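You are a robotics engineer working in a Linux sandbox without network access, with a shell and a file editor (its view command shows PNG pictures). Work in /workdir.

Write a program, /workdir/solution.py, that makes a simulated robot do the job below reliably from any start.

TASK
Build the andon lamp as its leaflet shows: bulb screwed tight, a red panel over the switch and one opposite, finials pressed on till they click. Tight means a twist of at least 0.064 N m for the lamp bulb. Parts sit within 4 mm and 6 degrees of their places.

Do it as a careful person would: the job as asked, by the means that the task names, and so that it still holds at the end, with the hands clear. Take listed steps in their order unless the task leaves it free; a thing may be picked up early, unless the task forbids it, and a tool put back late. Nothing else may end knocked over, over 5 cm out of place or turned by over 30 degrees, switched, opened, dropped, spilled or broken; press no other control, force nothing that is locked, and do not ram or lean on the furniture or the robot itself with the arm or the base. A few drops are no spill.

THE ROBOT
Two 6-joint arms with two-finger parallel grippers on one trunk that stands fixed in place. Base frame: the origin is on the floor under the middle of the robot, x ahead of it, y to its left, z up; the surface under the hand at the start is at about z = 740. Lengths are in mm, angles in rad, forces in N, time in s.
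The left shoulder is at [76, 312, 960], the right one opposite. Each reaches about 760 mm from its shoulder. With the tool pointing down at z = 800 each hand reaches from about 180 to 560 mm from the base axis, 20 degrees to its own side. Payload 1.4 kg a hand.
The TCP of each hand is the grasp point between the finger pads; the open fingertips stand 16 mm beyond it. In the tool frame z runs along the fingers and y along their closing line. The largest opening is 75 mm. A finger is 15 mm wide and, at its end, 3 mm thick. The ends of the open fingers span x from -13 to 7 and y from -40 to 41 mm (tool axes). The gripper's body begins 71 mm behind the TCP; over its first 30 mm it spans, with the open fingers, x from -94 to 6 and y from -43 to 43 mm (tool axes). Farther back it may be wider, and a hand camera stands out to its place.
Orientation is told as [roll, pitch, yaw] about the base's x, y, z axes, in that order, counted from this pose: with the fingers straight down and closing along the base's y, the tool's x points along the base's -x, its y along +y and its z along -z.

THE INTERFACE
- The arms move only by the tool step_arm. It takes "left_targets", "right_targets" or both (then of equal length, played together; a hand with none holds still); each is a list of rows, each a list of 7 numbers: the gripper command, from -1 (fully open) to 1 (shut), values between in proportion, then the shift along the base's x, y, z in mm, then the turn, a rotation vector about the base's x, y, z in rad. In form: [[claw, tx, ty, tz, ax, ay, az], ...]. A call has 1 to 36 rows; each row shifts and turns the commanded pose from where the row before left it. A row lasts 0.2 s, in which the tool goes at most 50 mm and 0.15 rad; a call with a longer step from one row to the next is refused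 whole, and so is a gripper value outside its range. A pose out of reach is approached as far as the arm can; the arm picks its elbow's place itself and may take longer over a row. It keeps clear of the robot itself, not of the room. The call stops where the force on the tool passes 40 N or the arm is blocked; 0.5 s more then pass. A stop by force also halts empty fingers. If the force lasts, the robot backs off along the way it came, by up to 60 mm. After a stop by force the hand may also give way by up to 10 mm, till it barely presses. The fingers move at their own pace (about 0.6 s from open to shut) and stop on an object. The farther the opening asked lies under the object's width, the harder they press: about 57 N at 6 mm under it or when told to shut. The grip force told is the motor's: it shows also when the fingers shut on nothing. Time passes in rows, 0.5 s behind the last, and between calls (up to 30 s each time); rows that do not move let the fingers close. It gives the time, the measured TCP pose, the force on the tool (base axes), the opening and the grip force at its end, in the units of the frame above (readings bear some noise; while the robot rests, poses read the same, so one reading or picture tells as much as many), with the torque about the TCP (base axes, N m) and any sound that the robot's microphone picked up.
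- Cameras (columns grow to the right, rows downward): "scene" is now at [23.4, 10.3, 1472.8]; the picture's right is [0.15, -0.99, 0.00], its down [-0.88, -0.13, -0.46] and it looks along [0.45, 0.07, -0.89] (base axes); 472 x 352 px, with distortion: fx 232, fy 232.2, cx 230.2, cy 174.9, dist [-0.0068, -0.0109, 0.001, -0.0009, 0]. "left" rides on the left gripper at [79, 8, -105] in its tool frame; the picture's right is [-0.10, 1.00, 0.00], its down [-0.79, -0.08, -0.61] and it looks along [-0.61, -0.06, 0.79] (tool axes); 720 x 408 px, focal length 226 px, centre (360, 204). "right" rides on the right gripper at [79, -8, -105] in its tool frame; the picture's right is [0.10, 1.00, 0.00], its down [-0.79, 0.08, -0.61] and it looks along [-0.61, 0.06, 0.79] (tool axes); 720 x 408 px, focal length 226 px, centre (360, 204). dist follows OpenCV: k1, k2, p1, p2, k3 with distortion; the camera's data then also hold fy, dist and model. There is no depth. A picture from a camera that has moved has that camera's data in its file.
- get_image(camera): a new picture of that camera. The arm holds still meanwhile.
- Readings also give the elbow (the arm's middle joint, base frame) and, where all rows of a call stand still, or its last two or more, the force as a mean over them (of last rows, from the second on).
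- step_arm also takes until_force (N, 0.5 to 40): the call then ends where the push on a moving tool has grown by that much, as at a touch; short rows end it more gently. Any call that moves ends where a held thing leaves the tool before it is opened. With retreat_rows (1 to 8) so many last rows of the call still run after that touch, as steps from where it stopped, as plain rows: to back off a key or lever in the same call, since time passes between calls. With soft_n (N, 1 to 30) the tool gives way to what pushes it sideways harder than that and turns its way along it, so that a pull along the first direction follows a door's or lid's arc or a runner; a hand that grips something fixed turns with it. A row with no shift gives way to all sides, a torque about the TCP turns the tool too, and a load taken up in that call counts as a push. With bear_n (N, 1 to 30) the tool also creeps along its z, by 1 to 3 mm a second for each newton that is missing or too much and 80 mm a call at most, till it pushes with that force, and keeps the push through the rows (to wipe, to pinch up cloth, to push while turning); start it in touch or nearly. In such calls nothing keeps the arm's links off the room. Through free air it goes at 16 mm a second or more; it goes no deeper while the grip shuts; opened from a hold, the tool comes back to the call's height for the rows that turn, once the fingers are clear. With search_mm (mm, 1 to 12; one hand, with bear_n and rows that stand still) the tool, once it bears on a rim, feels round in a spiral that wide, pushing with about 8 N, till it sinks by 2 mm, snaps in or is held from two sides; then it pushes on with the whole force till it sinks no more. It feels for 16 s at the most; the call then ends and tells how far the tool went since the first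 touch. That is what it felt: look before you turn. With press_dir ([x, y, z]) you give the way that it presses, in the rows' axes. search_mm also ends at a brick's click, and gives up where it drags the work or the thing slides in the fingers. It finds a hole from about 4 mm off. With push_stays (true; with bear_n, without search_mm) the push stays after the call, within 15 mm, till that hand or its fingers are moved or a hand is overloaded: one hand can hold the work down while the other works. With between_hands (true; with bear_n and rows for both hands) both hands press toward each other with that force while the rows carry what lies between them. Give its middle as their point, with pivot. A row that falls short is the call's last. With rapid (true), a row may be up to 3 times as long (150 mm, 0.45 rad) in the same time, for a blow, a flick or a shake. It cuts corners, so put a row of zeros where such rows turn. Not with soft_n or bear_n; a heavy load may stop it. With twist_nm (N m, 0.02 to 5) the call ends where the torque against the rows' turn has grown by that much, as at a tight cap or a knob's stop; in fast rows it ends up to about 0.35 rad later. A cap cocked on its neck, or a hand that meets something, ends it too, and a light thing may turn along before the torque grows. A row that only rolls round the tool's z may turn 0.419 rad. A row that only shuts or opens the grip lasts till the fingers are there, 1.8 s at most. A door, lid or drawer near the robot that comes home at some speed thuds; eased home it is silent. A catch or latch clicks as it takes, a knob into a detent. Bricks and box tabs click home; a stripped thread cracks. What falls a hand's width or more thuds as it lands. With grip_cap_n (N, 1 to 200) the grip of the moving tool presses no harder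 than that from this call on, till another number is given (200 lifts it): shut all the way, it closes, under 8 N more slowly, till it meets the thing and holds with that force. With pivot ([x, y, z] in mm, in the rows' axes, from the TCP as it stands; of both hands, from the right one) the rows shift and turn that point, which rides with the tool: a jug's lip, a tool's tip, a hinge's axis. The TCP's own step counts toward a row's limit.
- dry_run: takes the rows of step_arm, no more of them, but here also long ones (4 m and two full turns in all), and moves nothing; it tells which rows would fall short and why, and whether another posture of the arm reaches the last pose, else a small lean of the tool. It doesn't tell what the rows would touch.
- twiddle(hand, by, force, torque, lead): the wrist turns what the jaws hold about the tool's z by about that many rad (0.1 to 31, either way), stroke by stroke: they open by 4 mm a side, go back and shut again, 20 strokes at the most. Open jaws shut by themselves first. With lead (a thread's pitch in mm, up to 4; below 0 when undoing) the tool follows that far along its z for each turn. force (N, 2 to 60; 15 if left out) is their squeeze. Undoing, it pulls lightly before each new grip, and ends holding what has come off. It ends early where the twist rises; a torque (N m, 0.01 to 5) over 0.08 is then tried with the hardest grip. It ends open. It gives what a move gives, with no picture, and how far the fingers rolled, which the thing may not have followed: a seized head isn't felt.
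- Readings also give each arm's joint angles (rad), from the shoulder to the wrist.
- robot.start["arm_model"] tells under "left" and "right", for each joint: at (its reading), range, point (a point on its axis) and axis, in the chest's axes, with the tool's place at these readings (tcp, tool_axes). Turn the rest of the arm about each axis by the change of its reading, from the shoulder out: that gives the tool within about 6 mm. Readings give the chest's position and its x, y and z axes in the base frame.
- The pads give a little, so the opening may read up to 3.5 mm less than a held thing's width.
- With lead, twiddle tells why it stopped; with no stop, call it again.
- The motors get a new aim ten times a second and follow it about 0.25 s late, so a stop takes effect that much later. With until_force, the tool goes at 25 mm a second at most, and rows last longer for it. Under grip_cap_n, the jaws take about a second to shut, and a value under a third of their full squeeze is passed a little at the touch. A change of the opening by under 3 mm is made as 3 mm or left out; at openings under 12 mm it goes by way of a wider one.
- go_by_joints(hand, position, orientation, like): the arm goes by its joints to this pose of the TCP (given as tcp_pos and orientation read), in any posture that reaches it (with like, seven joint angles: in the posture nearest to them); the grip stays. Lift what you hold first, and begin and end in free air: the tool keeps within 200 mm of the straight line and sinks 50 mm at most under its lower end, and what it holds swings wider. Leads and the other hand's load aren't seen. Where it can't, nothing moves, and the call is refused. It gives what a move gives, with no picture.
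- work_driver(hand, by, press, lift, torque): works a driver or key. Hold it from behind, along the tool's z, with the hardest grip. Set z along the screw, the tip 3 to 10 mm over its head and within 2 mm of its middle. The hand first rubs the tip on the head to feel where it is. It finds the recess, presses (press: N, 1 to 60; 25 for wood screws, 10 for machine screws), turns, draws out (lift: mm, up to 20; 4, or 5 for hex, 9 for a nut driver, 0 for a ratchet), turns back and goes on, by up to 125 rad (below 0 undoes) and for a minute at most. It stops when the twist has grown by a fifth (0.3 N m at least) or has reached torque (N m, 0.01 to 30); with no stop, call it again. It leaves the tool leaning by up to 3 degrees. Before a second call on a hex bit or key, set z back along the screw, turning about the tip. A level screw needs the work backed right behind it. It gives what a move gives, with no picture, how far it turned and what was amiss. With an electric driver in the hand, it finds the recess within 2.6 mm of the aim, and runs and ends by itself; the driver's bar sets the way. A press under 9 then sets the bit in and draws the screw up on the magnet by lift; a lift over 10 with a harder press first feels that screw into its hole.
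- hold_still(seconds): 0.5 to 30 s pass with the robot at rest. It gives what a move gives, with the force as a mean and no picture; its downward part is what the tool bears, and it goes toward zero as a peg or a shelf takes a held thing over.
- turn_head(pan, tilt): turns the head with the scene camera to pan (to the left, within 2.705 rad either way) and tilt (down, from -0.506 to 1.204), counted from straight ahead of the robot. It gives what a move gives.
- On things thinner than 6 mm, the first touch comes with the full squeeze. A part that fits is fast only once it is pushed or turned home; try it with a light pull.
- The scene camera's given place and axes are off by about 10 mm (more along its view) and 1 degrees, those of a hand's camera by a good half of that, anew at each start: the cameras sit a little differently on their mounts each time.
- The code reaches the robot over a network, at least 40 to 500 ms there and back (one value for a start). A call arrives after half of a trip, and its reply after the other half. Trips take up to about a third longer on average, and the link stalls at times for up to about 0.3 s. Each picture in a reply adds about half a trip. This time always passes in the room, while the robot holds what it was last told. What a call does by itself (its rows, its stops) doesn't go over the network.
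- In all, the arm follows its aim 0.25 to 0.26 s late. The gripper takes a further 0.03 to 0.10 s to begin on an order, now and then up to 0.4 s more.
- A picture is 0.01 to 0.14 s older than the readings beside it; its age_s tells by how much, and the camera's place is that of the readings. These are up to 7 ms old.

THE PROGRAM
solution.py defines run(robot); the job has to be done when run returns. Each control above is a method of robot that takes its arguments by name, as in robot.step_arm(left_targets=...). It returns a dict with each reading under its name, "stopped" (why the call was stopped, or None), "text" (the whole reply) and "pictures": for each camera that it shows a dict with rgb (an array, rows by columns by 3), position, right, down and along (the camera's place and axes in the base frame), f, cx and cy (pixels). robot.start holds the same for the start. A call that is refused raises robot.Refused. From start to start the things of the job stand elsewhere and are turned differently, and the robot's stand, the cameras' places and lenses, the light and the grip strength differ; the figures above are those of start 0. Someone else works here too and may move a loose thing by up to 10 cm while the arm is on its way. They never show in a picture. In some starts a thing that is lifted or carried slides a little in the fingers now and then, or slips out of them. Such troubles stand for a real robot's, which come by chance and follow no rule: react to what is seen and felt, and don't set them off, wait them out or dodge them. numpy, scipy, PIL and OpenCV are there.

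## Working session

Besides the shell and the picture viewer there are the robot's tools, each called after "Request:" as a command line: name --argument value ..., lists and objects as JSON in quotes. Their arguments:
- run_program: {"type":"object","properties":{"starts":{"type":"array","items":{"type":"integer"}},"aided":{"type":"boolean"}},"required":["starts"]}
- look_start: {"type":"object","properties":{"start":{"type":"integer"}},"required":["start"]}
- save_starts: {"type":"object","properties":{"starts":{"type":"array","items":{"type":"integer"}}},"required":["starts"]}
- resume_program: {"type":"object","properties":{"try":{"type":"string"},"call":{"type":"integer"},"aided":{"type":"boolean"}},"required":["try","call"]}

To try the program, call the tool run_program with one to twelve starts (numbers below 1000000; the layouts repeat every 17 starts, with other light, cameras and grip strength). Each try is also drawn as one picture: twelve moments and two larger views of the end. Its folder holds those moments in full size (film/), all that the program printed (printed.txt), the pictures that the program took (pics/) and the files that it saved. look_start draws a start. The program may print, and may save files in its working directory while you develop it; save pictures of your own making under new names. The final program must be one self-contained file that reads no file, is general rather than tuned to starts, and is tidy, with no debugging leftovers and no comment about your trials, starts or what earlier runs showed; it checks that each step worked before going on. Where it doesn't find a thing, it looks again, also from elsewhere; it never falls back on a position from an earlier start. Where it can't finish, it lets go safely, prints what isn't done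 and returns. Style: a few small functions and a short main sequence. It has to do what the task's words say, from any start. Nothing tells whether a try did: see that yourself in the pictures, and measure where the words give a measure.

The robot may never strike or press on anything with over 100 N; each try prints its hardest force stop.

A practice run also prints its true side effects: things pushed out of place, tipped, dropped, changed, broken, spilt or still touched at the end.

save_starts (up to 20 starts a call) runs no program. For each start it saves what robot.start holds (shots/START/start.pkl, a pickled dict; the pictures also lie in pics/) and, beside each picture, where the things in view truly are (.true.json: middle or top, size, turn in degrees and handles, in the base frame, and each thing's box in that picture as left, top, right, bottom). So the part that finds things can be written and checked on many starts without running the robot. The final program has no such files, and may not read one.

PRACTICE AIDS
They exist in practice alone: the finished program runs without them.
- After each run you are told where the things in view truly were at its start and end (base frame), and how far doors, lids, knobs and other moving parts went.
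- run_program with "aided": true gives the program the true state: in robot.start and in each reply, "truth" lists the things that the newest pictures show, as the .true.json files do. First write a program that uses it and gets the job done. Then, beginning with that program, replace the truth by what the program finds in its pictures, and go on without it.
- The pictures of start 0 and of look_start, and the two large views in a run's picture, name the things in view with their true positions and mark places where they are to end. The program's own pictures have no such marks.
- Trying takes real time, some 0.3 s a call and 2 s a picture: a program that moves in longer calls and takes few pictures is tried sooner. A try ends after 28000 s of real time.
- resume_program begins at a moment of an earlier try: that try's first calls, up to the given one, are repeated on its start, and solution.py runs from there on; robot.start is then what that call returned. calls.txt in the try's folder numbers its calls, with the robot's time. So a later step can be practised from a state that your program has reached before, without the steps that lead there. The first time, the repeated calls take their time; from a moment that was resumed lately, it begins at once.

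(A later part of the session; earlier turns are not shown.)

```bash
cd /workdir && cat src/e_arm.py src/f_room.py src/g_bench.py
```

```text
# ---------------------------------------------------------------- one arm

OPEN = 75.0
SHAKE = np.outer([20, -17, 14, -11, 8, -5, 2, 0], [0.6, 1.7, -1.2, 1.2, 1, 0.9]) / 1000
# Errors of an arm: its stand, joint zeros, sag per joint, tool offset, and play in the joints.
STAND, ZERO, SAG, TIP, PLAY = (slice(6 * i, 6 * i + 6) for i in range(5))
ERROR_SPREAD = np.r_[15, 15, 10, np.array([10, 10, 12, 5, 4, 3, 50, 45, 50, 1, 4, 4, 7, 4, 1]) / 1000,
                     0.6, 0.6, 0.6, np.array([3, 3, 3, 2.6, 1.1, 1, 1.5, 2, 1.6]) / 1000]
USUAL_SAG, BACKLASH = np.array([[0, 8, 4, 10, 0, 0], [0, 0, 0, 1.8, 2.6, 0.8]]) / 1000


class Setback(Exception):
    """A step did not work out, and may be tried again."""


def gravity_loads(side, q):
    """Roughly how hard gravity turns each joint, on a scale of one."""
    def height(angles):
        return apply_each(links(side, angles)[2], np.array([-40.0, 0, -110]))[..., 2]

    sinking = (height(q)[..., None] - height(q[..., None, :] + 1e-4 * np.eye(6))) / 1e-4
    return sinking / [400, 400, 250, 130, 60, 20]


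def apply_each(T, points):
    return (T[..., :3, :3] @ points[..., None])[..., 0] + T[..., :3, 3]


def claw_for(width):
    return float(np.clip(1 - 2 * width / OPEN, -1, 1))


def paces(rows):
    """Shares of the way after each row of a move that starts and ends gently."""
    count = int(rows) + 3 if rows > 0.5 else 1
    pace = np.minimum(np.arange(1, count + 1), np.arange(count, 0, -1)).clip(0, 3)
    return np.cumsum(pace) / pace.sum()


class Arm:
    """Moves one arm, and keeps an estimate of how its true pose differs from its readings."""

    def __init__(self, robot, name):
        self.robot, self.name, self.side = robot, name, 1 if name == "left" else -1
        self.stand = np.eye(4)
        self.errors, self.cover = np.zeros(30), np.diag(ERROR_SPREAD ** 2)
        right, along = (unit(np.array([a, b * self.side, c])) * s for a, b, c, s in
                        ((-0.098, 0.995, 0, self.side), (-0.609, -0.06, 0.791, 1)))
        self.mount = frame(right, np.cross(along, right), along, [79, 8 * self.side, -104.5])
        self.fingers = [Shape(finger_solids(s, s == self.side)) for s in (1, -1)]
        self.palm = Shape(palm_solids(self.side))
        self.held, self.claw = None, -1.0
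        self.read(robot.start)
        self.aim = self.seen_at = self.q

    def read(self, reply):
        tool = pose(reply[self.name + "_tcp_pos"],
                    Rotation.from_euler("xyz", reply[self.name + "_orientation"]).as_rotvec())
        self.q = joint_angles(self.side, tool @ TOOL_DOWN)
        self.width, self.reply = reply[self.name + "_grip_width"], reply
        self.force = np.array(reply[self.name + "_ft_force"])

    def slack(self, q, errors):
        load = gravity_loads(self.side, q)
        return errors[ZERO] + errors[PLAY] + (USUAL_SAG + errors[SAG]) * load + BACKLASH * np.tanh(8 * load)

    def frames(self, q, errors=None):
        """True poses of forearm, wrist and tool in the world, at readings q."""
        e = self.errors if errors is None else errors
        forearm, wrist, tool = links(self.side, q + self.slack(q, e))
        return pose(*e[STAND].reshape(2, 3)) @ self.stand @ np.stack(
            [forearm, wrist, tool @ pose(*e[TIP].reshape(2, 3))], -3)

    @property
    def tool(self):
        return self.frames(self.q)[2]

    def angles(self, T):
        """Readings that put the tool at the poses T, and how far inside the reach they are."""
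        stand, tip = (pose(*self.errors[part].reshape(2, 3)) for part in (STAND, TIP))
        true = joint_angles(self.side, inv(stand @ self.stand) @ T @ inv(tip))
        q = true - self.slack(true - self.slack(true, self.errors), self.errors)
        missed = norm(self.frames(q)[..., 2, :3, 3] - T[..., :3, 3], axis=-1)
        return q, np.where(missed < 0.3, reach_left(q), -1)

    def rough_reach(self, T):
        q = joint_angles(self.side, inv(self.stand) @ T)
        return np.where(q[..., 2] > FOREARM_BEND + 1e-3, reach_left(q), -1)

    def doubt(self):
        """Covariance of the tool's pose, and the gain that turns a correction of it into errors."""
        kept = np.ones(30)
        kept[PLAY] = np.exp(-abs(self.q - self.seen_at).max() / 0.4 - 0.02)
        self.errors, self.seen_at = self.errors * kept, self.q
        self.cover = self.cover * np.outer(kept, kept) + np.diag((1 - kept ** 2) * ERROR_SPREAD ** 2)
        H = slopes(lambda step: self.frames(self.q, self.errors + step)[2], 30)
        spread = H @ self.cover @ H.T
        return spread, self.cover @ H.T @ inv(spread)

    def learn(self, correction, narrowing, gain):
        self.errors = self.errors + gain @ correction
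        self.cover = self.cover - gain @ narrowing @ gain.T

    def hand(self, width=None):
        """The gripper's bodies in the tool's frame."""
        half = (self.width if width is None else width) / 2
        return [(self.fingers[0], pose(half * Y)), (self.fingers[1], pose(-half * Y)),
                (self.palm, np.eye(4)), (MOTOR, np.eye(4))]

    def picture(self):
        return View(self.robot.get_image(camera=self.name)["pictures"][self.name])

    def play(self, path, **options):
        """Sends joint angles as rows."""
        for first in range(0, len(path), 36):
            part = np.array(path[first:first + 36])
            tools = links(self.side, np.r_[[self.aim], part])[2]
            rows = [[self.claw, *map(float, gap(a, b))] for a, b in zip(tools, tools[1:])]
            self.read(self.robot.step_arm(**{self.name + "_targets": rows}, **options))
            self.aim = part[-1]
            if self.reply["stopped"] or abs(self.q - self.aim).max() > 0.15:
                self.aim = self.q
                raise Setback(f"the {self.name} arm was stopped: {self.reply['stopped'] or 'it fell short'}")

    def eased(self, start, end, speed):
        """Joint angles for each row of a smooth move at about this many mm a second."""
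        tools = links(self.side, np.linspace(start, end, 11))[2]
        steps = np.array([gap(a, b) for a, b in zip(tools, tools[1:])])
        rows = 10 * max(norm(steps[:, :3], axis=1).max() / min(0.2 * speed, 45),
                        norm(steps[:, 3:], axis=1).max() / min(0.001 * speed, 0.135))
        return list(start + np.outer(paces(rows), end - start))

    def move(self, stops, shake=True):
        """Moves through joint angles in free air; a fading shake at the end frees the joints of their friction."""
        path = [q for a, b in zip([self.aim] + list(stops), stops) for q in self.eased(a, b, 200)]
        self.play(path + list(path[-1] + SHAKE) * shake)
        if shake:
            self.aim = self.q

    def reachable(self, T):
        q, reach = self.angles(T)
        if np.min(reach) < -0.02:
            raise Setback(f"out of the {self.name} arm's reach")
        return q

    def glide(self, T, shake=False, speed=80):
        """Moves the tool's aim straight to a pose."""
        start = self.frames(self.aim)[2]
        step = gap(start, T)
        shares = paces(5 * norm(step * [1, 1, 1, 150, 150, 150]) / speed)
        path = list(self.reachable(np.array([nudged(start, share * step) for share in shares])))
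        self.play(path + list(path[-1] + SHAKE) * shake)

    def settle(self, T, tolerance=1.0, tries=2):
        """Brings the tool straight to a pose in free air, as exactly as it can."""
        for _ in range(tries):
            self.glide(T, shake=True)
            self.aim, miss = self.q, gap(self.tool, T)
            if norm(miss[:3] * [1, 1, 0.5]) < tolerance:
                break

    def set_fingers(self, width, **options):
        self.claw = claw_for(width)
        self.play([self.aim], **options)


# ---------------------------------------------------------------- keeping clear

ROOMY = 16.0
TRUNK = Shape(box("black", (-200, 130), 840, (700, 905)) + box("black", (-60, 75), 110, (905, 1600)))
LIMBS = [Shape(box("white", (0, 245), 80, (-35, 100))), Shape(box("black", 80, 90, (-40, 112)))]


@functools.cache
def skin(shape, spacing):
    """Points spread over the faces of a body."""
    points = []
    for _, corners in shape.solids:
        for triangle in corners[ConvexHull(corners).simplices]:
            n = int(norm(triangle - np.roll(triangle, 1, 0), axis=1).max() / spacing * 2) + 1
            points.append([(i, j, n - i - j) for i in range(n + 1) for j in range(n + 1 - i)] @ triangle / n)
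    points = np.concatenate(points)
    outermost = points[np.argsort(-norm(points - points.mean(0), axis=1))]
    return outermost[np.unique(outermost // spacing, axis=0, return_index=True)[1]]


@functools.cache
def patches(shape, spacing):
    """The skin of a body in bunches of 16 neighbouring points."""
    bunches, ready = [skin(shape, spacing)], []
    while bunches:
        p = bunches.pop()
        if len(p) <= 16:
            ready.append(np.resize(p, (16, 3)))
        else:
            bunches += np.array_split(p[np.argsort(p[:, np.ptp(p, axis=0).argmax()])], 2)
    return np.array(ready)


class Obstacles:
    """Bodies in the world, each of their solids taken as a block."""

    def __init__(self, bodies):
        self.into = np.array([pose(-c.mean(0)) @ inv(T) for shape, T in bodies for c in shape.corners])
        self.half = np.concatenate([np.ptp(shape.corners, axis=1) / 2 for shape, _ in bodies])

    @staticmethod
    def distance(local, half):
        out = abs(local) - half
        return norm(np.maximum(out, 0), axis=-1) + np.minimum(out.max(-1), 0)

    def gaps(self, points):
        """Distance from each point to the nearest block."""
        return functools.reduce(np.minimum, (self.distance(apply(T, points), half)
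                                             for T, half in zip(self.into, self.half)))

    def clearance(self, shape, poses, spacing, berth=0.0):
        """Free room round a body at each of its poses, less the berth it needs, up to ROOMY."""
        points = patches(shape, spacing)
        centres = points.mean(1)
        radii, middle = norm(points - centres[:, None], axis=2).max(1), centres.mean(0)
        local = self.into @ poses[:, None]
        bound = norm(points - middle, axis=2).max() + berth + ROOMY
        which, block = np.nonzero(self.distance(apply_each(local, middle), self.half) < bound)
        local, half = local[which, block, :3].transpose(0, 2, 1), self.half[block, None]
        pair, patch = np.nonzero(self.distance(centres @ local[:, :3] + local[:, 3:], half) < radii + berth + ROOMY)
        near = self.distance(points[patch] @ local[pair, :3] + local[pair, 3:], half[pair]).min(1)
        room = np.full(len(poses), ROOMY)
        np.minimum.at(room, which[pair], near - berth)
        return room


def arm_clearance(arm, q, obstacles, width, load=None):
    """Free room round the arm at joint angles q[n]; load is (shape, pose in the tool's frame)."""
    forearm, wrist, tool = np.moveaxis(arm.frames(q), 1, 0)
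    parts = [(finger, tool @ slid(s * width / 2, Y), 4, 0) for finger, s in zip(arm.fingers, (1, -1))]
    parts += [(arm.palm, tool, 8, 2), (MOTOR, tool, 10, 3), (BRACKET, tool, 8, 3)]
    parts += [(load[0], tool @ load[1], 6, 0)] if load else []
    limbs = [(shape, T, 16, 6) for shape, T in zip(LIMBS, (forearm, wrist))]
    trunk = Obstacles([(TRUNK, arm.stand)])
    return np.min([obstacles.clearance(*part) for part in parts + limbs]
                  + [trunk.clearance(shape, T, 16, 5) for shape, T, _, _ in parts], axis=0)


def route(start, goal, clearance):
    """Joint angles to pass on a free way, by a lazy road map."""
    lever = np.array([400, 400, 300, 200, 200, 100])
    ends = np.array([start, goal])
    allowed = 0.8 * np.minimum(clearance(ends), ROOMY) - 1

    def blocked(q):
        need = allowed + 0.08 * norm((q[:, None] - ends) * lever, axis=2)
        return clearance(q) < need.min(1).clip(None, ROOMY - 1)

    def free(a, b):
        return not blocked(np.linspace(a, b, int(norm((b - a) * lever) / 14) + 3)).any()

    if free(start, goal):
        return [goal]
    for size in (100, 300):
        nodes = start + RANDOM.uniform(-0.3, 1.3, (size, 1)).clip(0, 1) * (goal - start)
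        nodes += RANDOM.uniform(0.1, 1, (size, 1)) * RANDOM.normal([0, -0.3, -0.1, -0.2, 0, 0], 0.25, (size, 6))
        nodes = nodes[reach_left(nodes) > 0.05]
        nodes = np.r_[ends, nodes[~blocked(nodes)]]
        cost, known = norm((nodes[:, None] - nodes) * lever, axis=2) + 60, set()
        for _ in range(size):
            _, following = dijkstra(cost, indices=1, return_predecessors=True)
            way = [0]
            while way[-1] not in (1, -9999):
                way.append(following[way[-1]])
            if way[-1] != 1:
                break
            for a, b in zip(way, way[1:]):
                if (a, b) not in known and not free(nodes[a], nodes[b]):
                    cost[a, b] = cost[b, a] = np.inf
                    cost[[a, b]] *= 1.03
                    break
                known.add((a, b))
            else:
                return list(nodes[way[1:]])
    raise Setback("no free way for the arm")


# ---------------------------------------------------------------- the bench and what is on it

PARKED = np.array([-0.72, -0.05, 1.55, 1.4, 1.57, -0.3])
FLOOR = Obstacles([(SHAPES[kind], np.eye(4)) for kind in ("table", "board")])
FIXED = np.zeros(6)
IN_RACK = np.array([0.8, 1.5, 0.3, 0.004, 0.02, 0.01])
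STANDING = np.array([0.5, 0.5, 0.3, 0.004, 0.004, 0.02])


class Thing:
    """Something on the bench.  While it is held, pose and cover are in the tool's frame."""

    def __init__(self, kind, T, spread=FIXED, landmark=False):
        self.kind, self.shape, self.pose = kind, SHAPES[kind], T
        self.cover, self.landmark, self.seated = np.diag(np.square(spread)), landmark, False
        self.rest = None


def kit():
    """The things whose places on the board are given."""
    things = [Thing("table", np.eye(4)), Thing("bin", np.eye(4))]
    things += [Thing(kind, np.eye(4), landmark=True) for kind in ("board", "stands", "base")]
    things += [Thing("post", pose([*stand, 88]), STANDING, True) for stand in STANDS]
    return things + [Thing(kind, pose([*rack, 62], np.pi / 2 * Z), IN_RACK)
                     for kind, rack in zip(2 * ["red panel", "cream panel"], RACKS)]


class Bench:
    """The robot's picture of the bench, kept up to date with its cameras."""

    def __init__(self, robot):
        self.robot, self.things = robot, kit()
        self.arms = [Arm(robot, "left"), Arm(robot, "right")]
        self.head_error, self.last_seen = np.eye(4), {}

    def other(self, arm):
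        return self.arms[arm is self.arms[0]]

    def loose(self):
        return [t for t in self.things if t.rest is not None and t not in (arm.held for arm in self.arms)]

    def bodies(self, without=()):
        """Shapes and poses of the things that no hand holds."""
        left_out = [*without, *(arm.held for arm in self.arms)]
        return [(thing.shape, thing.pose) for thing in self.things if thing not in left_out]

    def arm_bodies(self, arm):
        forearm, wrist, tool = arm.frames(arm.q)
        hand = arm.hand() + [(BRACKET, np.eye(4))]
        return [(shape, tool @ T) for shape, T in hand] + list(zip(LIMBS, (forearm, wrist)))

    def obstacles(self, without=()):
        """What stands on the table and the board."""
        return Obstacles(self.bodies([*without, *(t for t in self.things if t.kind in ("table", "board"))]))

    def travel(self, arm, goal, shake=True):
        """Takes an arm to joint angles on a free way, once the other arm is parked."""
        other = self.other(arm)
        if abs(other.q - PARKED).max() > 0.1 and goal is not PARKED:
            self.travel(other, PARKED, shake=False)
        obstacles, load = Obstacles(self.bodies() + self.arm_bodies(other)), arm.held and (arm.held.shape, arm.held.pose)
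        width = max(arm.width, OPEN * (1 - arm.claw) / 2)
        arm.move(route(arm.aim, goal, lambda q: arm_clearance(arm, q, obstacles, width, load)), shake)

    def look(self, arm, free=(), view=None):
        """Takes a picture, and corrects the arm's pose and those of the free things by it.

        Gives the share of each free thing's outline that the picture confirms, and that outline's length.
        """
        view = view or arm.picture()
        spread, gain = arm.doubt()
        tool, eye = arm.tool, inv(arm.mount)
        held = [a.held for a in self.arms]
        marks = [t for t in self.things if t.kind not in ("table", "bin") and t not in [*free, *held]]
        view.pose = tool @ arm.mount

        def model(x):
            world = eye @ inv(nudged(tool, x[:6]))
            return [[(t.shape, world @ nudged(t.pose, step)) for t, step in zip(free, x[6:].reshape(-1, 6))]
                    + [(t.shape, world @ t.pose) for t in marks]]

        rest = self.bodies([*free, *marks]) + self.arm_bodies(self.other(arm))
        hand = arm.hand() + ([(arm.held.shape, arm.held.pose)] if arm.held else [])
        others = [(shape, inv(view.pose) @ T) for shape, T in rest] + [(shape, eye @ T) for shape, T in hand]
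        prior = block_diag(spread, *(t.cover + 1e-8 * np.eye(6) for t in free))
        faith = [1] * len(free) + [1 if t.landmark else 0.01 for t in marks]
        lost, view.quality = np.trace(spread[3:, 3:]) > 0.02 ** 2, -1
        for attempt in range(10 if lost else 1):
            trial = Fit([view], model, [others], prior, faith=faith)
            trial.y[:6] = RANDOM.normal(0, 1, 6) * (attempt > 0)
            found, size = trial.align().support()
            quality = found @ (size * faith) / (size @ faith + 50)
            if quality > view.quality:
                fit, share, length, view.quality = trial, found, size, quality
            if quality > 0.6:
                break
        view.placed = bool(view.quality > (0.5 if lost else 0.25))
        if view.placed:
            arm.learn(fit.x[:6], spread - fit.covariance[:6, :6], gain)
        view.pose = arm.tool @ arm.mount
        view.others = view.sees([body for a in self.arms for body in self.arm_bodies(a)])
        for k, thing in enumerate(free):
            own = slice(6 * k + 6, 6 * k + 12)
            thing.pose, thing.cover = nudged(thing.pose, fit.x[own]), fit.covariance[own, own]
            thing.share, thing.length = share[k], length[k]
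        return view

    def head_view(self):
        view = View(self.robot.get_image(camera="scene")["pictures"]["scene"])
        view.pose = self.head_error @ self.arms[0].stand @ view.told
        view.others = view.sees([body for arm in self.arms for body in self.arm_bodies(arm)])
        return view

    def find_board(self, view):
        """Sets the world frame from a picture of the head camera."""
        bodies = [(t.shape, t.pose) for t in self.things if t.kind != "table"]
        for _ in range(12):
            guess = pose([RANDOM.normal(465, 25), RANDOM.uniform(-100, 200), 751])
            view.pose = inv(guess) @ view.told

            def model(x):
                return [[(shape, inv(view.pose) @ pose(x[:3], x[3:]) @ T) for shape, T in bodies]]

            fit = Fit([view], model, [[(SHAPES["table"], inv(view.pose))]], [45, 70, 12, 0.015, 0.015, 0.04])
            share, _ = fit.search((8, 5, 3, 2, 1.2), 1200).refine().support()
            if share[3] > 0.5 and share.mean() > 0.4:
                world = guess @ pose(fit.x[:3], fit.x[3:])
                scale = (view.told[2, 3] - 751) / (view.told[2, 3] - world[2, 3])
                level = pose(view.told[:3, 3] + scale * (world - view.told)[:3, 3], twist(world)[5] * Z)
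                self.head_error = inv(world) @ level
                for arm in self.arms:
                    arm.stand = inv(level)
                view.pose = inv(world) @ view.told
                return True
        return False

    def find_leaflet(self, view):
        others = [(shape, inv(view.pose) @ T) for shape, T in self.bodies()]
        best = 0, pose([150, 40, TABLE_TOP])
        for y in (-60, 10, 80, 150):
            def at(x):
                return pose([200 + x[0], y + x[1], TABLE_TOP], x[2] * Z)

            fit = Fit([view], lambda x: [[(SHAPES["leaflet"], inv(view.pose) @ at(x))]], [others], [30, 40, 0.08])
            share = fit.search((6, 3, 1.5)).refine().support()[0][0]
            if share > max(best[0], 0.4):
                best = share, at(fit.x)
        self.things.append(Thing("leaflet", best[1]))


def calibrate_mount(arm, views, widths):
    """Finds where the camera sits on the hand from the gripper's outline in its own pictures."""
    def model(x):
        return [[(shape, inv(nudged(arm.mount, x)) @ T) for shape, T in arm.hand(w)[:3]] for w in widths]

    others = [[(MOTOR, inv(arm.mount))]] * len(views)
    fits = [Fit(views, model, others, [5, 5, 5, 0.008, 0.008, 0.008]).search((8, 5, 3, 2)).refine((4, 3, 2, 1.5))
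            for _ in range(3)]
    best = max(fits, key=lambda fit: fit.support()[0].mean())
    arm.mount = nudged(arm.mount, best.x)


def viewpoints(bench, arm, targets, distance, lowest):
    """Reachable, roomy joint angles from which the hand camera looks at one of the targets."""
    n = 3000
    turns = spin(2, RANDOM.uniform(-np.pi, np.pi, n)) @ spin(1, RANDOM.normal(0, 0.4, n))
    tools = turns @ spin(0, RANDOM.normal(0, 0.3, n)) @ TOOL_DOWN
    spot = arm.mount[:3, 3] + np.outer(RANDOM.uniform(*distance, n), [-0.25, 0, 0.97])
    tools[:, :3, 3] = targets[RANDOM.integers(len(targets), size=n)] - apply_each(tools, spot)
    q, reach = arm.angles(tools)
    q = q[(reach > 0.08) & (tools[:, 2, 3] > lowest)][:150]
    return q[arm_clearance(arm, q, bench.obstacles(), OPEN) >= ROOMY]
```

```bash
cd /workdir && cat src/h_find.py src/i_detect.py src/j_plan.py
```

```text
# ---------------------------------------------------------------- looking round

def ground(points):
    """Height of the board or the table under points."""
    x, y = points[..., 0], points[..., 1]
    return np.where((x > FELT[0][0] - 3) & (x < FELT[0][1] + 3) & (abs(y) < FELT[1][1] + 3), 0.0, TABLE_TOP)


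def floor_grid(step, height):
    """Points this high over all places where a part may lie."""
    points = np.mgrid[-270:235:step, -540:600:step, 0:1].reshape(3, -1).T.astype(float)
    points[:, 2] = ground(points) + height
    return points


def sharpness(view, camera, points, bodies):
    """Pixels per mm with which a camera would show the points; zero where they are hidden."""
    seen = apply(inv(camera), points)
    uv = view.project(seen)
    shown = view.holds(uv, 10) & (seen[:, 2] > 30)
    shown[shown] = view.cast(bodies, uv[shown])[0] > seen[shown, 2] - 2
    return shown * view.f / np.maximum(seen[:, 2], 30)


def best_viewpoint(bench, arm, points, wish, distance, lowest=70):
    """Joint angles from which the hand camera shows most of the points that are wished for."""
    lens = View(bench.robot.start["pictures"][arm.name])
    hand = [(shape, inv(arm.mount) @ T) for shape, T in arm.hand()]
    best = 0, None
    for q in viewpoints(bench, arm, points[wish > 0.3 * wish.max()], distance, lowest)[:40]:
        camera = arm.frames(q)[2] @ arm.mount
        bodies = [(shape, inv(camera) @ T) for shape, T in bench.bodies()] + hand
        worth = (wish * sharpness(lens, camera, points, bodies).clip(0, 1.2)).sum()
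        worth /= 1 + 0.15 * abs(q - arm.q).max()
        if worth > best[0]:
            best = worth, q
    return best[1]


def get_bearings(bench):
    """Parks the arms, calibrates the hand cameras and finds the board."""
    for arm in bench.arms:
        views, widths = [View(bench.robot.start["pictures"][arm.name])], [arm.width]
        arm.claw = 0.6
        arm.move([PARKED])
        calibrate_mount(arm, views + [arm.picture()], widths + [arm.width])
    for pan, tilt in ((None, None), (0.1, 1.0), (-0.2, 0.9), (0.4, 0.9)):
        if pan is not None:
            bench.robot.turn_head(pan=pan, tilt=tilt)
        view = bench.head_view()
        if bench.find_board(view):
            bench.find_leaflet(view)
            return view
    raise Setback("the board with the lamp base is not in sight")


# ---------------------------------------------------------------- finding loose parts

UPRIGHT, ON_SIDE, ON_END, UPSIDE_DOWN = (pose(turn=np.pi / 2 * t) for t in (0 * X, X, Y, 2 * X))
# For each kind of part: its main material, and the ways in which it can lie.
LOOKS = {
    "battery": ("green", [UPRIGHT, pose(turn=0.55 * X), ON_SIDE, ON_END]),
    "holder": ("white", [UPRIGHT, ON_SIDE, UPSIDE_DOWN]),
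    "bulb": ("glass", [ON_END, pose(turn=2.1 * Y)]),
    "plain rail": ("dark", [UPRIGHT, ON_SIDE]),
    "lipped rail": ("light", [UPRIGHT, ON_SIDE, UPSIDE_DOWN]),
    "finial": ("brass", [UPRIGHT, ON_END]),
    "post": ("post", [ON_END]),
    "red panel": ("red", [ON_SIDE]),
    "cream panel": ("cream", [ON_SIDE]),
}
ROUND = ("bulb", "finial")
HUES = np.array([[1, -1, 0], [0, -1, 1], [1 / 3, 1 / 3, 1 / 3]], np.float32).T
LYING_FLAT = np.array([3, 3, 0.3, 0.005, 0.005, 0.12])
LYING_ASLANT = np.array([3, 3, 3, 0.12, 0.12, 0.12])


def coarse_grid(view):
    return np.mgrid[2:view.size[1]:4, 2:view.size[0]:4][::-1].transpose(1, 2, 0)


def mask(view, bodies):
    """For every fourth pixel, the depth up to which a part would show apart from the bodies, and their material."""
    uv = coarse_grid(view)
    depth, _, material, _ = view.cast(bodies, uv.reshape(-1, 2))
    low = apply(view.pose, view.rays(uv.reshape(-1, 2)) * depth[:, None])[:, 2] < 1
    floor = low & np.isin(material, [MATERIAL[name] for name in ("felt", "table", "light")])
    depth = np.where(floor, depth + 25, depth - 45).reshape(uv.shape[:2])
    return cv2.erode(depth, np.ones((2, 2))), material.reshape(uv.shape[:2])


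def study(bench, view):
    """Prepares a picture for finding parts: masks what stands there anyway, and takes colours against the felt."""
    view.open, material = mask(view, view.sees(bench.bodies(bench.loose())) + view.others)
    tint = np.log(view.smooth(0.7) + 25) @ HUES
    felt = tint[2::4, 2::4][material == MATERIAL["felt"]]
    usual = LOG_COLOUR[MATERIAL["felt"]] @ HUES
    view.tint = tint - (np.percentile(felt, 55, axis=0) if len(felt) > 50 else usual).astype(np.float32)
    return view


def likeness(tint, material):
    """How much colours look like a material, from 0 to 1."""
    mean = (LOG_COLOUR[MATERIAL[material]] - LOG_COLOUR[MATERIAL["felt"]]) @ HUES
    spread = [0.05, 0.05, 0.1 if mean[2] > 0 else 0.25] + np.array([0.25, 0.25, 0.1]) * abs(mean)
    off = (tint - mean.astype(np.float32)) / spread.astype(np.float32)
    off[..., 2] *= np.where(off[..., 2] < 0, 0.7, 1).astype(np.float32)
    return 1 / (1 + np.einsum("...i,...i", off, off) / 6) ** 2


def probe(view, points):
    """Colours at points[n, m] of the world, and the weight of each: zero where it is hidden."""
    seen = apply(inv(view.pose).astype(np.float32), points.astype(np.float32))
    uv = view.project(seen).astype(np.float32)
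    cell = (uv / 4).astype(int)
    depth = view.depth[cell[..., 1].clip(0, len(view.depth) - 1), cell[..., 0].clip(0, view.depth.shape[1] - 1)]
    z = np.maximum(seen[..., 2], 1)
    weight = (view.holds(uv) & (z > 30) & (z < depth)) * np.minimum(view.f / z, 1.5)
    return np.concatenate([cv2.remap(view.tint, rows, None, cv2.INTER_LINEAR)
                           for rows in np.array_split(uv, len(uv) // 30000 + 1)]), weight


def resting(kind, rest):
    """A part lying on z = 0 in one of its ways."""
    T = LOOKS[kind][1][rest]
    return raised(T, -apply(T, SHAPES[kind].points)[:, 2].min())


@functools.cache
def stencil(kind, rest):
    """Points of a part just inside and just outside its outline as seen from above; of a round part, from the side."""
    T = ON_END if kind in ROUND else LOOKS[kind][1][rest]
    above = View(dict(f=9000, cx=100.5, cy=100.5, rgb=np.zeros((201, 201, 3)),
                      right=X, down=-Y, along=-Z, position=9000 * Z))
    uv = np.mgrid[:201, :201][::-1].reshape(2, -1).T
    depth = above.cast([(SHAPES[kind], inv(above.pose) @ T)], uv)[0].reshape(201, 201)
    inset = cv2.distanceTransform((depth < 9100).astype(np.uint8), cv2.DIST_L2, 5)
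    ring = cv2.findContours((inset > 3).astype(np.uint8), cv2.RETR_EXTERNAL, cv2.CHAIN_APPROX_NONE)[0][0][:, 0]
    count = 12 + len(ring) // 16
    u, v = ring[np.arange(count) * len(ring) // count].T
    dv, du = np.gradient(cv2.GaussianBlur(inset, (0, 0), 1.5))
    inside = np.c_[u - 100, 100 - v, (9000 - depth[v, u]) * (kind not in ROUND)]
    outside = inside + 7 * unit(np.c_[-du[v, u], dv[v, u], np.zeros(count)])
    return apply(inv(T), inside), apply(inv(T), outside)


def stencil_scores(kind, rest, poses, views):
    """How well the pictures show a part's colour inside its outline and another outside, at each pose."""
    inside, outside = stencil(kind, rest)
    axes, places = poses[:, :3, :3].transpose(0, 2, 1).copy(), poses[:, None, :3, 3]
    score, total = 0, 0.5 * len(inside)
    for view in views:
        if kind in ROUND:
            axes[:, 1] = unit(np.cross(axes[:, 2], places[:, 0] - view.pose[:3, 3]))
        (a, weight), (b, _) = probe(view, inside @ axes + places), probe(view, outside @ axes + places)
        contrast, like = np.sqrt(np.einsum("...i,...i", a - b, a - b)), likeness(a, LOOKS[kind][0])
        if kind == "bulb":
            like = np.where(inside[:, 2] < -12, likeness(a, "steel"), like)
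        score += (weight * like * contrast / (contrast + 0.15)).sum(1)
        total += weight.sum(1)
    return score / total


def proposals(kind, views, places):
    """Likely poses of a kind of part near the places, the best first, each with its way of lying."""
    material, rests = LOOKS[kind]
    round_about = 16 * np.array([0 * X, X, Y, -X, -Y])
    salience, total = 0, 0.5
    for view in views:
        tint, weight = probe(view, places[:, None] + round_about)
        contrast = norm(tint[:, 1:] - tint[:, :1], axis=2).max(1)
        salience += weight[:, 0] * likeness(tint[:, 0], material) * contrast / (contrast + 0.15)
        total += weight[:, 0]
    chance = (salience / total) ** 4 + 1e-12
    found = []
    for rest in range(len(rests)):
        T, inside = resting(kind, rest), stencil(kind, rest)[0]
        n = 300 * len(inside) if len(places) > 5000 else 80 * len(inside)
        poses = spin(2, RANDOM.uniform(0, 2 * np.pi, n)) @ T
        anchors = apply_each(poses, inside[RANDOM.integers(len(inside), size=n)] * RANDOM.uniform(0.6, 1, (n, 1)))
        poses[:, :2, 3] += (places[RANDOM.choice(len(places), n, p=chance / chance.sum())] - anchors)[:, :2]
        poses[:, 2, 3] += ground(poses[:, :3, 3])
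        size = norm(inside, axis=1).max()
        for jitter in (1.0, 0.7, 0.4, 0.25, 0):
            scores = stencil_scores(kind, rest, poses, views)
            best = distinct(poses, scores, 0.3 * size, 16 if jitter else 8)
            poses, scores = poses[best], scores[best]
            if jitter:
                poses = np.concatenate([poses, jittered(np.repeat(poses, 40, axis=0), size, jitter)])
        found += [(score, rest, T) for score, T in zip(scores, poses)]
    return sorted(found, key=lambda item: -item[0])


def distinct(poses, scores, apart, count):
    """Indices of the best poses that differ in place or heading."""
    marks = np.c_[poses[:, :3, 3] / apart, 0.8 * poses[:, :2, 2], 0.02 * apart * poses[:, :2, 0]]
    scores, chosen = scores.copy(), []
    while len(chosen) < count and scores.max() >= 0:
        chosen.append(scores.argmax())
        scores[norm(marks - marks[chosen[-1]], axis=1) < 1] = -1
    return chosen


def jittered(poses, size, scale):
    steps = RANDOM.normal(0, scale, (len(poses), 6))
    turns = Rotation.from_rotvec(steps[:, 3:] * [3, 3, 6] / max(size, 20)).as_matrix()
    out = poses.copy()
    out[:, :3, :3] = turns @ poses[:, :3, :3]
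    out[:, :3, 3] += steps[:, :3] * [3, 3, 2]
    out[:, :2, 3] += poses[:, :2, 0] * RANDOM.normal(0, scale * size / 8, (len(poses), 1))
    return out


def fitted(kind, T, spread, views, bodies, blurs=(2, 1.2)):
    """A part fitted to pictures from a first guess, with the share of its outline that they confirm."""
    def model(x):
        return [[(SHAPES[kind], inv(view.pose) @ nudged(T, x))] for view in views]

    others = [view.sees(bodies) + view.others for view in views]
    fit = Fit(views, model, others, spread, 3.0).search(blurs, 90 * len(blurs)).refine()
    part = Thing(kind, nudged(T, fit.x))
    part.cover, part.share, part.length = fit.covariance, *(value[0] for value in fit.support())
    return part


def settled(kind, rest, T, views, bodies):
    """The better of two fits: lying flat on the board or the table, or lying aslant."""
    flat = resting(kind, rest)
    turn = T @ inv(flat)
    flat = pose([*T[:2, 3], 0], np.arctan2(turn[1, 0] - turn[0, 1], turn[0, 0] + turn[1, 1]) * Z) @ flat
    points = apply(flat, skin(SHAPES[kind], 6))
    flat = raised(flat, np.percentile(ground(points[points[:, 2] < 2.5]), 60))
    level, aslant = (fitted(kind, *guess, views, bodies) for guess in ((flat, LYING_FLAT), (T, LYING_ASLANT)))
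    level.share += 0.04 + 1.5 / norm(SHAPES[kind].points, axis=1).max()
    part = max(level, aslant, key=lambda part: part.share)
    part.merit = part.share * np.sqrt(stencil_scores(kind, rest, part.pose[None], views)[0])
    part.merit *= 1.4 if kind == "bulb" else 1
    part.rest, part.flat = rest, part is level
    return part


def detect(bench, kind, views, places, hint=None):
    """A part of this kind that the pictures show near the places and that is not known yet, or None."""
    bodies = bench.bodies()
    known, loose = Obstacles(bodies), [(t.shape, t.pose) for t in bench.loose()]
    for view in views:
        view.depth = np.minimum(view.open, mask(view, view.sees(loose))[0]) if loose else view.open
    places = places[known.gaps(places) > 3]
    for leaflet in (t for t in bench.things if t.kind == "leaflet"):
        x, y, _ = apply(inv(leaflet.pose), places).T
        places = places[(x < 0) | (abs(y) > 215)]
    guesses, reach = proposals(kind, views, places), 6 + 0.4 * norm(SHAPES[kind].points, axis=1).max()
    if hint:
        guesses.insert(0, (max(guesses[0][0], 0.15), hint.rest, hint.pose))
    for _ in range(4):
        if not guesses or guesses[0][0] < 0.15:
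            break
        place = guesses[0][2][:3, 3]
        here = [g for g in guesses if norm(g[2][:3, 3] - place) < reach]
        guesses = [g for g in guesses if norm(g[2][:3, 3] - place) >= reach]
        rivals = [g for g in here if g[0] > 0.65 * here[0][0]][:6]
        best = sorted(views, key=lambda view: -probe(view, place[None, None] + 8 * np.eye(3))[1].sum())[:3]
        part = max((settled(kind, rest, T, best, bodies) for _, rest, T in rivals), key=lambda p: p.merit)
        if (part.merit > 0.25 or hint and part.share > 0.45 and part.merit > 0.12) and known.gaps(part.pose[None, :3, 3])[0] > 0:
            return part
    return None


# ---------------------------------------------------------------- choosing grasps

def round_pinches(height, width):
    return [((0, 0, height), np.cos(a) * X + np.sin(a) * Y, width, 0) for a in np.arange(12) * np.pi / 12]


PANEL_PINCHES = [((x, 0, z), Y, 4, abs(x) / 30 + (53 - z) / 30) for x in (-32, -16, 0, 16, 32) for z in (53, 38)]
# For each kind of part: its pinches (middle, closing line, width, price), how far past the middle
# the fingertips may reach, and how many turns about its z axis leave it the same.
HOLDS = {
    "battery": ([((0, 0, 5), Y, 30, 0), ((0, 0, 5), X, 46, 2), ((0, 0, 0), Z, 17, 3), ((0, 0, 0), Y, 30, 1)], (3.5,), 2),
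    "holder": (round_pinches(6, 26.5), (8,), 4),
    "bulb": (round_pinches(10.5, 32), (8, 12), 24),
    "post": ([((0, 0, z), axis, 18.5, 0.3 + z / 100) for z in (-30, -5, 20, 40) for axis in (X, Y)], (12,), 4),
    "red panel": (PANEL_PINCHES, (8,), 2),
    "cream panel": (PANEL_PINCHES, (8,), 2),
    "plain rail": ([((x, 0, 0.5), Y, 18.2, abs(x) / 30) for x in (-35, -18, 0, 18, 35)]
                   + [((x, 0, 0), Z, 11, 0.5) for x in (-30, 0, 30, -68, 68)], (3.5, 2), 2),
    "lipped rail": ([((x, 0, 5), Y, 18.2, abs(x) / 30) for x in (-35, -18, 0, 18, 35)]
                    + [((x, 0, 0), Z, 22, 0.5) for x in (-25, 0, 25)]
                    + [((x, 0, 5.5), Z, 11, 1.0) for x in (-68, 68)], (4, 7), 2),
    "finial": (round_pinches(-2, 15.6), (2, 4), 24),
}
# The ways of lying, as in LOOKS, in which a part may be put down.
PUT_DOWN = {kind: [0] for kind in HOLDS} | {"holder": [0, 1], "red panel": [], "cream panel": []}
# A grasp: the tool's pose in the part's frame, the width held, a price, and the length of the approach.
GRASP = np.dtype([("tool", float, (4, 4)), ("width", float), ("price", float), ("approach", float)])
SPARE, LIFT, HOVER = 13.0, 30.0, 12.0


@functools.cache
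def grasps(kind):
    """All ways to hold a kind of part."""
    pinches, overlaps, turns = HOLDS[kind]
    rows = []
    for (middle, axis, width, price), sign, overlap in itertools.product(pinches, (1, -1), overlaps):
        for angle in np.linspace(0, 2 * np.pi, 36 if turns == 24 else 48, endpoint=False):
            z = pose(turn=angle * axis)[:3, :3] @ (Y if axis[2] else -Z)
            T = frame(np.cross(sign * axis, z), sign * axis, z, middle - (16 - overlap) * z)
            x, y, z = apply(inv(T), skin(SHAPES[kind], 3)).T
            bumps = (x < 8) & (x > -9 - 0.9 * (16 - z)) & (z < 17.5) & (abs(y) > width / 2 + 1.5)
            bumps |= (z < -58) & (x > -98) & (x < 12) | (z < -88) & (x < 108) & (x > 0)
            if not bumps.any():
                approach = np.clip(42 - z[(x < 8) & (x > -30)].min(), 40, 100)
                rows.append((T, width, price + 0.05 * (max(overlaps) - overlap), approach))
    return np.array(rows, GRASP)


def alike(kind, T):
    """All poses in which a part looks as it does at T."""
    return T @ spin(2, np.arange(HOLDS[kind][2]) * 2 * np.pi / HOLDS[kind][2])


def height_of_hand(arm, tools, widths):
    """How far the hand stays above the board or the table."""
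    corners = [(finger.points[:12], s / 2) for finger, s in zip(arm.fingers, (1, -1))]
    corners += [(shape.points[::step] - 3 * Z, 0) for shape, step in ((arm.palm, 1), (MOTOR, 2), (BRACKET, 1))]
    points = np.concatenate([p + np.multiply.outer(widths * s, Y)[:, None] for p, s in corners], axis=1)
    points = points @ tools[:, :3, :3].transpose(0, 2, 1) + tools[:, None, :3, 3]
    height = points[..., 2] - ground(points)
    return np.minimum(height[:, :24].min(1), height[:, 24:].min(1) - 6)


def stance_costs(arm, obstacles, poses, holds, rise, prices=0, limit=200):
    """Costs[pose, grasp] of holding a part at these poses with these grasps: infinite where the arm cannot
    reach or has no room to come and go, along its fingers when empty and straight up with the part."""
    tool = (poses[:, None] @ holds["tool"]).reshape(-1, 4, 4)
    prices = np.broadcast_to(prices + holds["price"], (len(poses), len(holds))).ravel()
    cost, holds = np.full(len(tool), np.inf), np.tile(holds, len(poses))
    rows = np.flatnonzero((tool[:, 2, 2] < 0.05) & np.isfinite(prices))
    rows = rows[arm.rough_reach(tool[rows]) > -0.12]
    rows = rows[np.argsort(prices[rows] + tool[rows, 2, 2] + RANDOM.uniform(0, 3, len(rows)))[:12 * limit]]
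    above = height_of_hand(arm, tool[rows], holds["width"][rows] + SPARE)
    rows, above = rows[above > 0.5], above[above > 0.5]
    if len(rows):
        tool, back = tool[rows], -holds["approach"][rows]
        q, reach = arm.angles(np.stack([tool, tool @ slid(back / 2, Z), tool @ slid(back, Z),
                                        raised(tool, rise / 2), raised(tool, rise)]))
        reach = np.where(np.ptp(q, axis=0).max(1) < 0.9, reach.min(0), -1)
        tilt = np.arccos(-tool[:, 2, 2].clip(-1, 1))
        rough = prices[rows] + 12 * (0.2 - reach).clip(0) + 1.2 * tilt ** 2 + 0.6 / above.clip(0.3, 6)
        keep = np.flatnonzero(reach > 0.03)
        keep = keep[np.argsort(rough[keep] + RANDOM.uniform(0, 2, len(keep)))]
        for batch in np.array_split(keep, len(keep) // limit + 1):
            if len(batch) and np.isfinite(cost).sum() < limit / 3:
                width = np.tile(holds["width"][rows[batch]] + SPARE, 5)
                room = arm_clearance(arm, q[:, batch].reshape(-1, 6), obstacles, width).reshape(5, -1).min(0)
                cost[rows[batch]] = np.where(room > 1, rough[batch] + 6 / room.clip(0.5, 12), np.inf)
    return cost.reshape(len(poses), -1)


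class Move:
    """Take a part with this arm and grasp, and bring it to this pose: its seat, or a rest on the board."""

    def __init__(self, cost=np.inf, arm=None, hold=None, goal=None):
        self.cost, self.arm, self.hold, self.goal, self.rest = cost, arm, hold, goal, None


def cheapest(moves):
    return min(moves, key=lambda move: move.cost, default=Move())


def first_holds(bench, part, at=None):
    """For each arm that can take a part, or that holds it: the grasps, priced for taking it."""
    for arm in bench.arms:
        if arm.held is part and at is None:
            return [(arm, np.array([(inv(part.pose), arm.width, 0, arm.approach)], GRASP))]
    found = []
    for arm in bench.arms:
        holds, poses = grasps(part.kind).copy(), (part.pose if at is None else at)[None]
        holds["price"] = stance_costs(arm, bench.obstacles([part]), poses, holds, LIFT, limit=400)[0]
        found += [(arm, holds[np.isfinite(holds["price"])])]
    return [(arm, holds) for arm, holds in found if len(holds)]


def best_move(bench, part, options, goals, rise, prices=0):
    """The cheapest way to bring a part to one of the goals with one of the arms and grasps on offer."""
    moves = []
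    for arm, holds in options:
        cost = stance_costs(arm, bench.obstacles([part]), goals, holds, rise, np.reshape(prices, (-1, 1)))
        goal, k = np.unravel_index(cost.argmin(), cost.shape)
        moves.append(Move(cost[goal, k], arm, holds[k], goals[goal]))
    return cheapest(moves)


def free_spots(bench, part, rest, count):
    """Poses, drawn at random, in which a part could be put down on the board with room round it."""
    poses = spin(2, RANDOM.uniform(0, 2 * np.pi, 600)) @ resting(part.kind, rest)
    poses[:, :2, 3] = RANDOM.uniform([-170, -400], [90, 400], (600, 2))
    room = bench.obstacles([part]).clearance(part.shape, poses, 10, berth=25)
    on_board = ground(apply_each(poses[:, None], part.shape.points[::3])).min(1) == 0
    return poses[np.argsort(-room - 100 * on_board)[:min(count, (on_board & (room > 0)).sum())]]


def detour(bench, part, options, onward):
    """A move that puts a part down where the function onward finds the rest of its way cheap."""
    moves = []
    for _, rest in itertools.product(range(8), PUT_DOWN[part.kind]):
        spots = free_spots(bench, part, rest, 4)
        if len(spots):
            moves.append(best_move(bench, part, options, np.concatenate([alike(part.kind, T) for T in spots]), LIFT))
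            if moves[-1].cost < np.inf:
                moves[-1].cost += min(onward(bench, part, moves[-1].goal), 99)
                moves[-1].rest = rest
            if sum(move.cost < 25 for move in moves) > 2:
                break
    return cheapest(moves)
```

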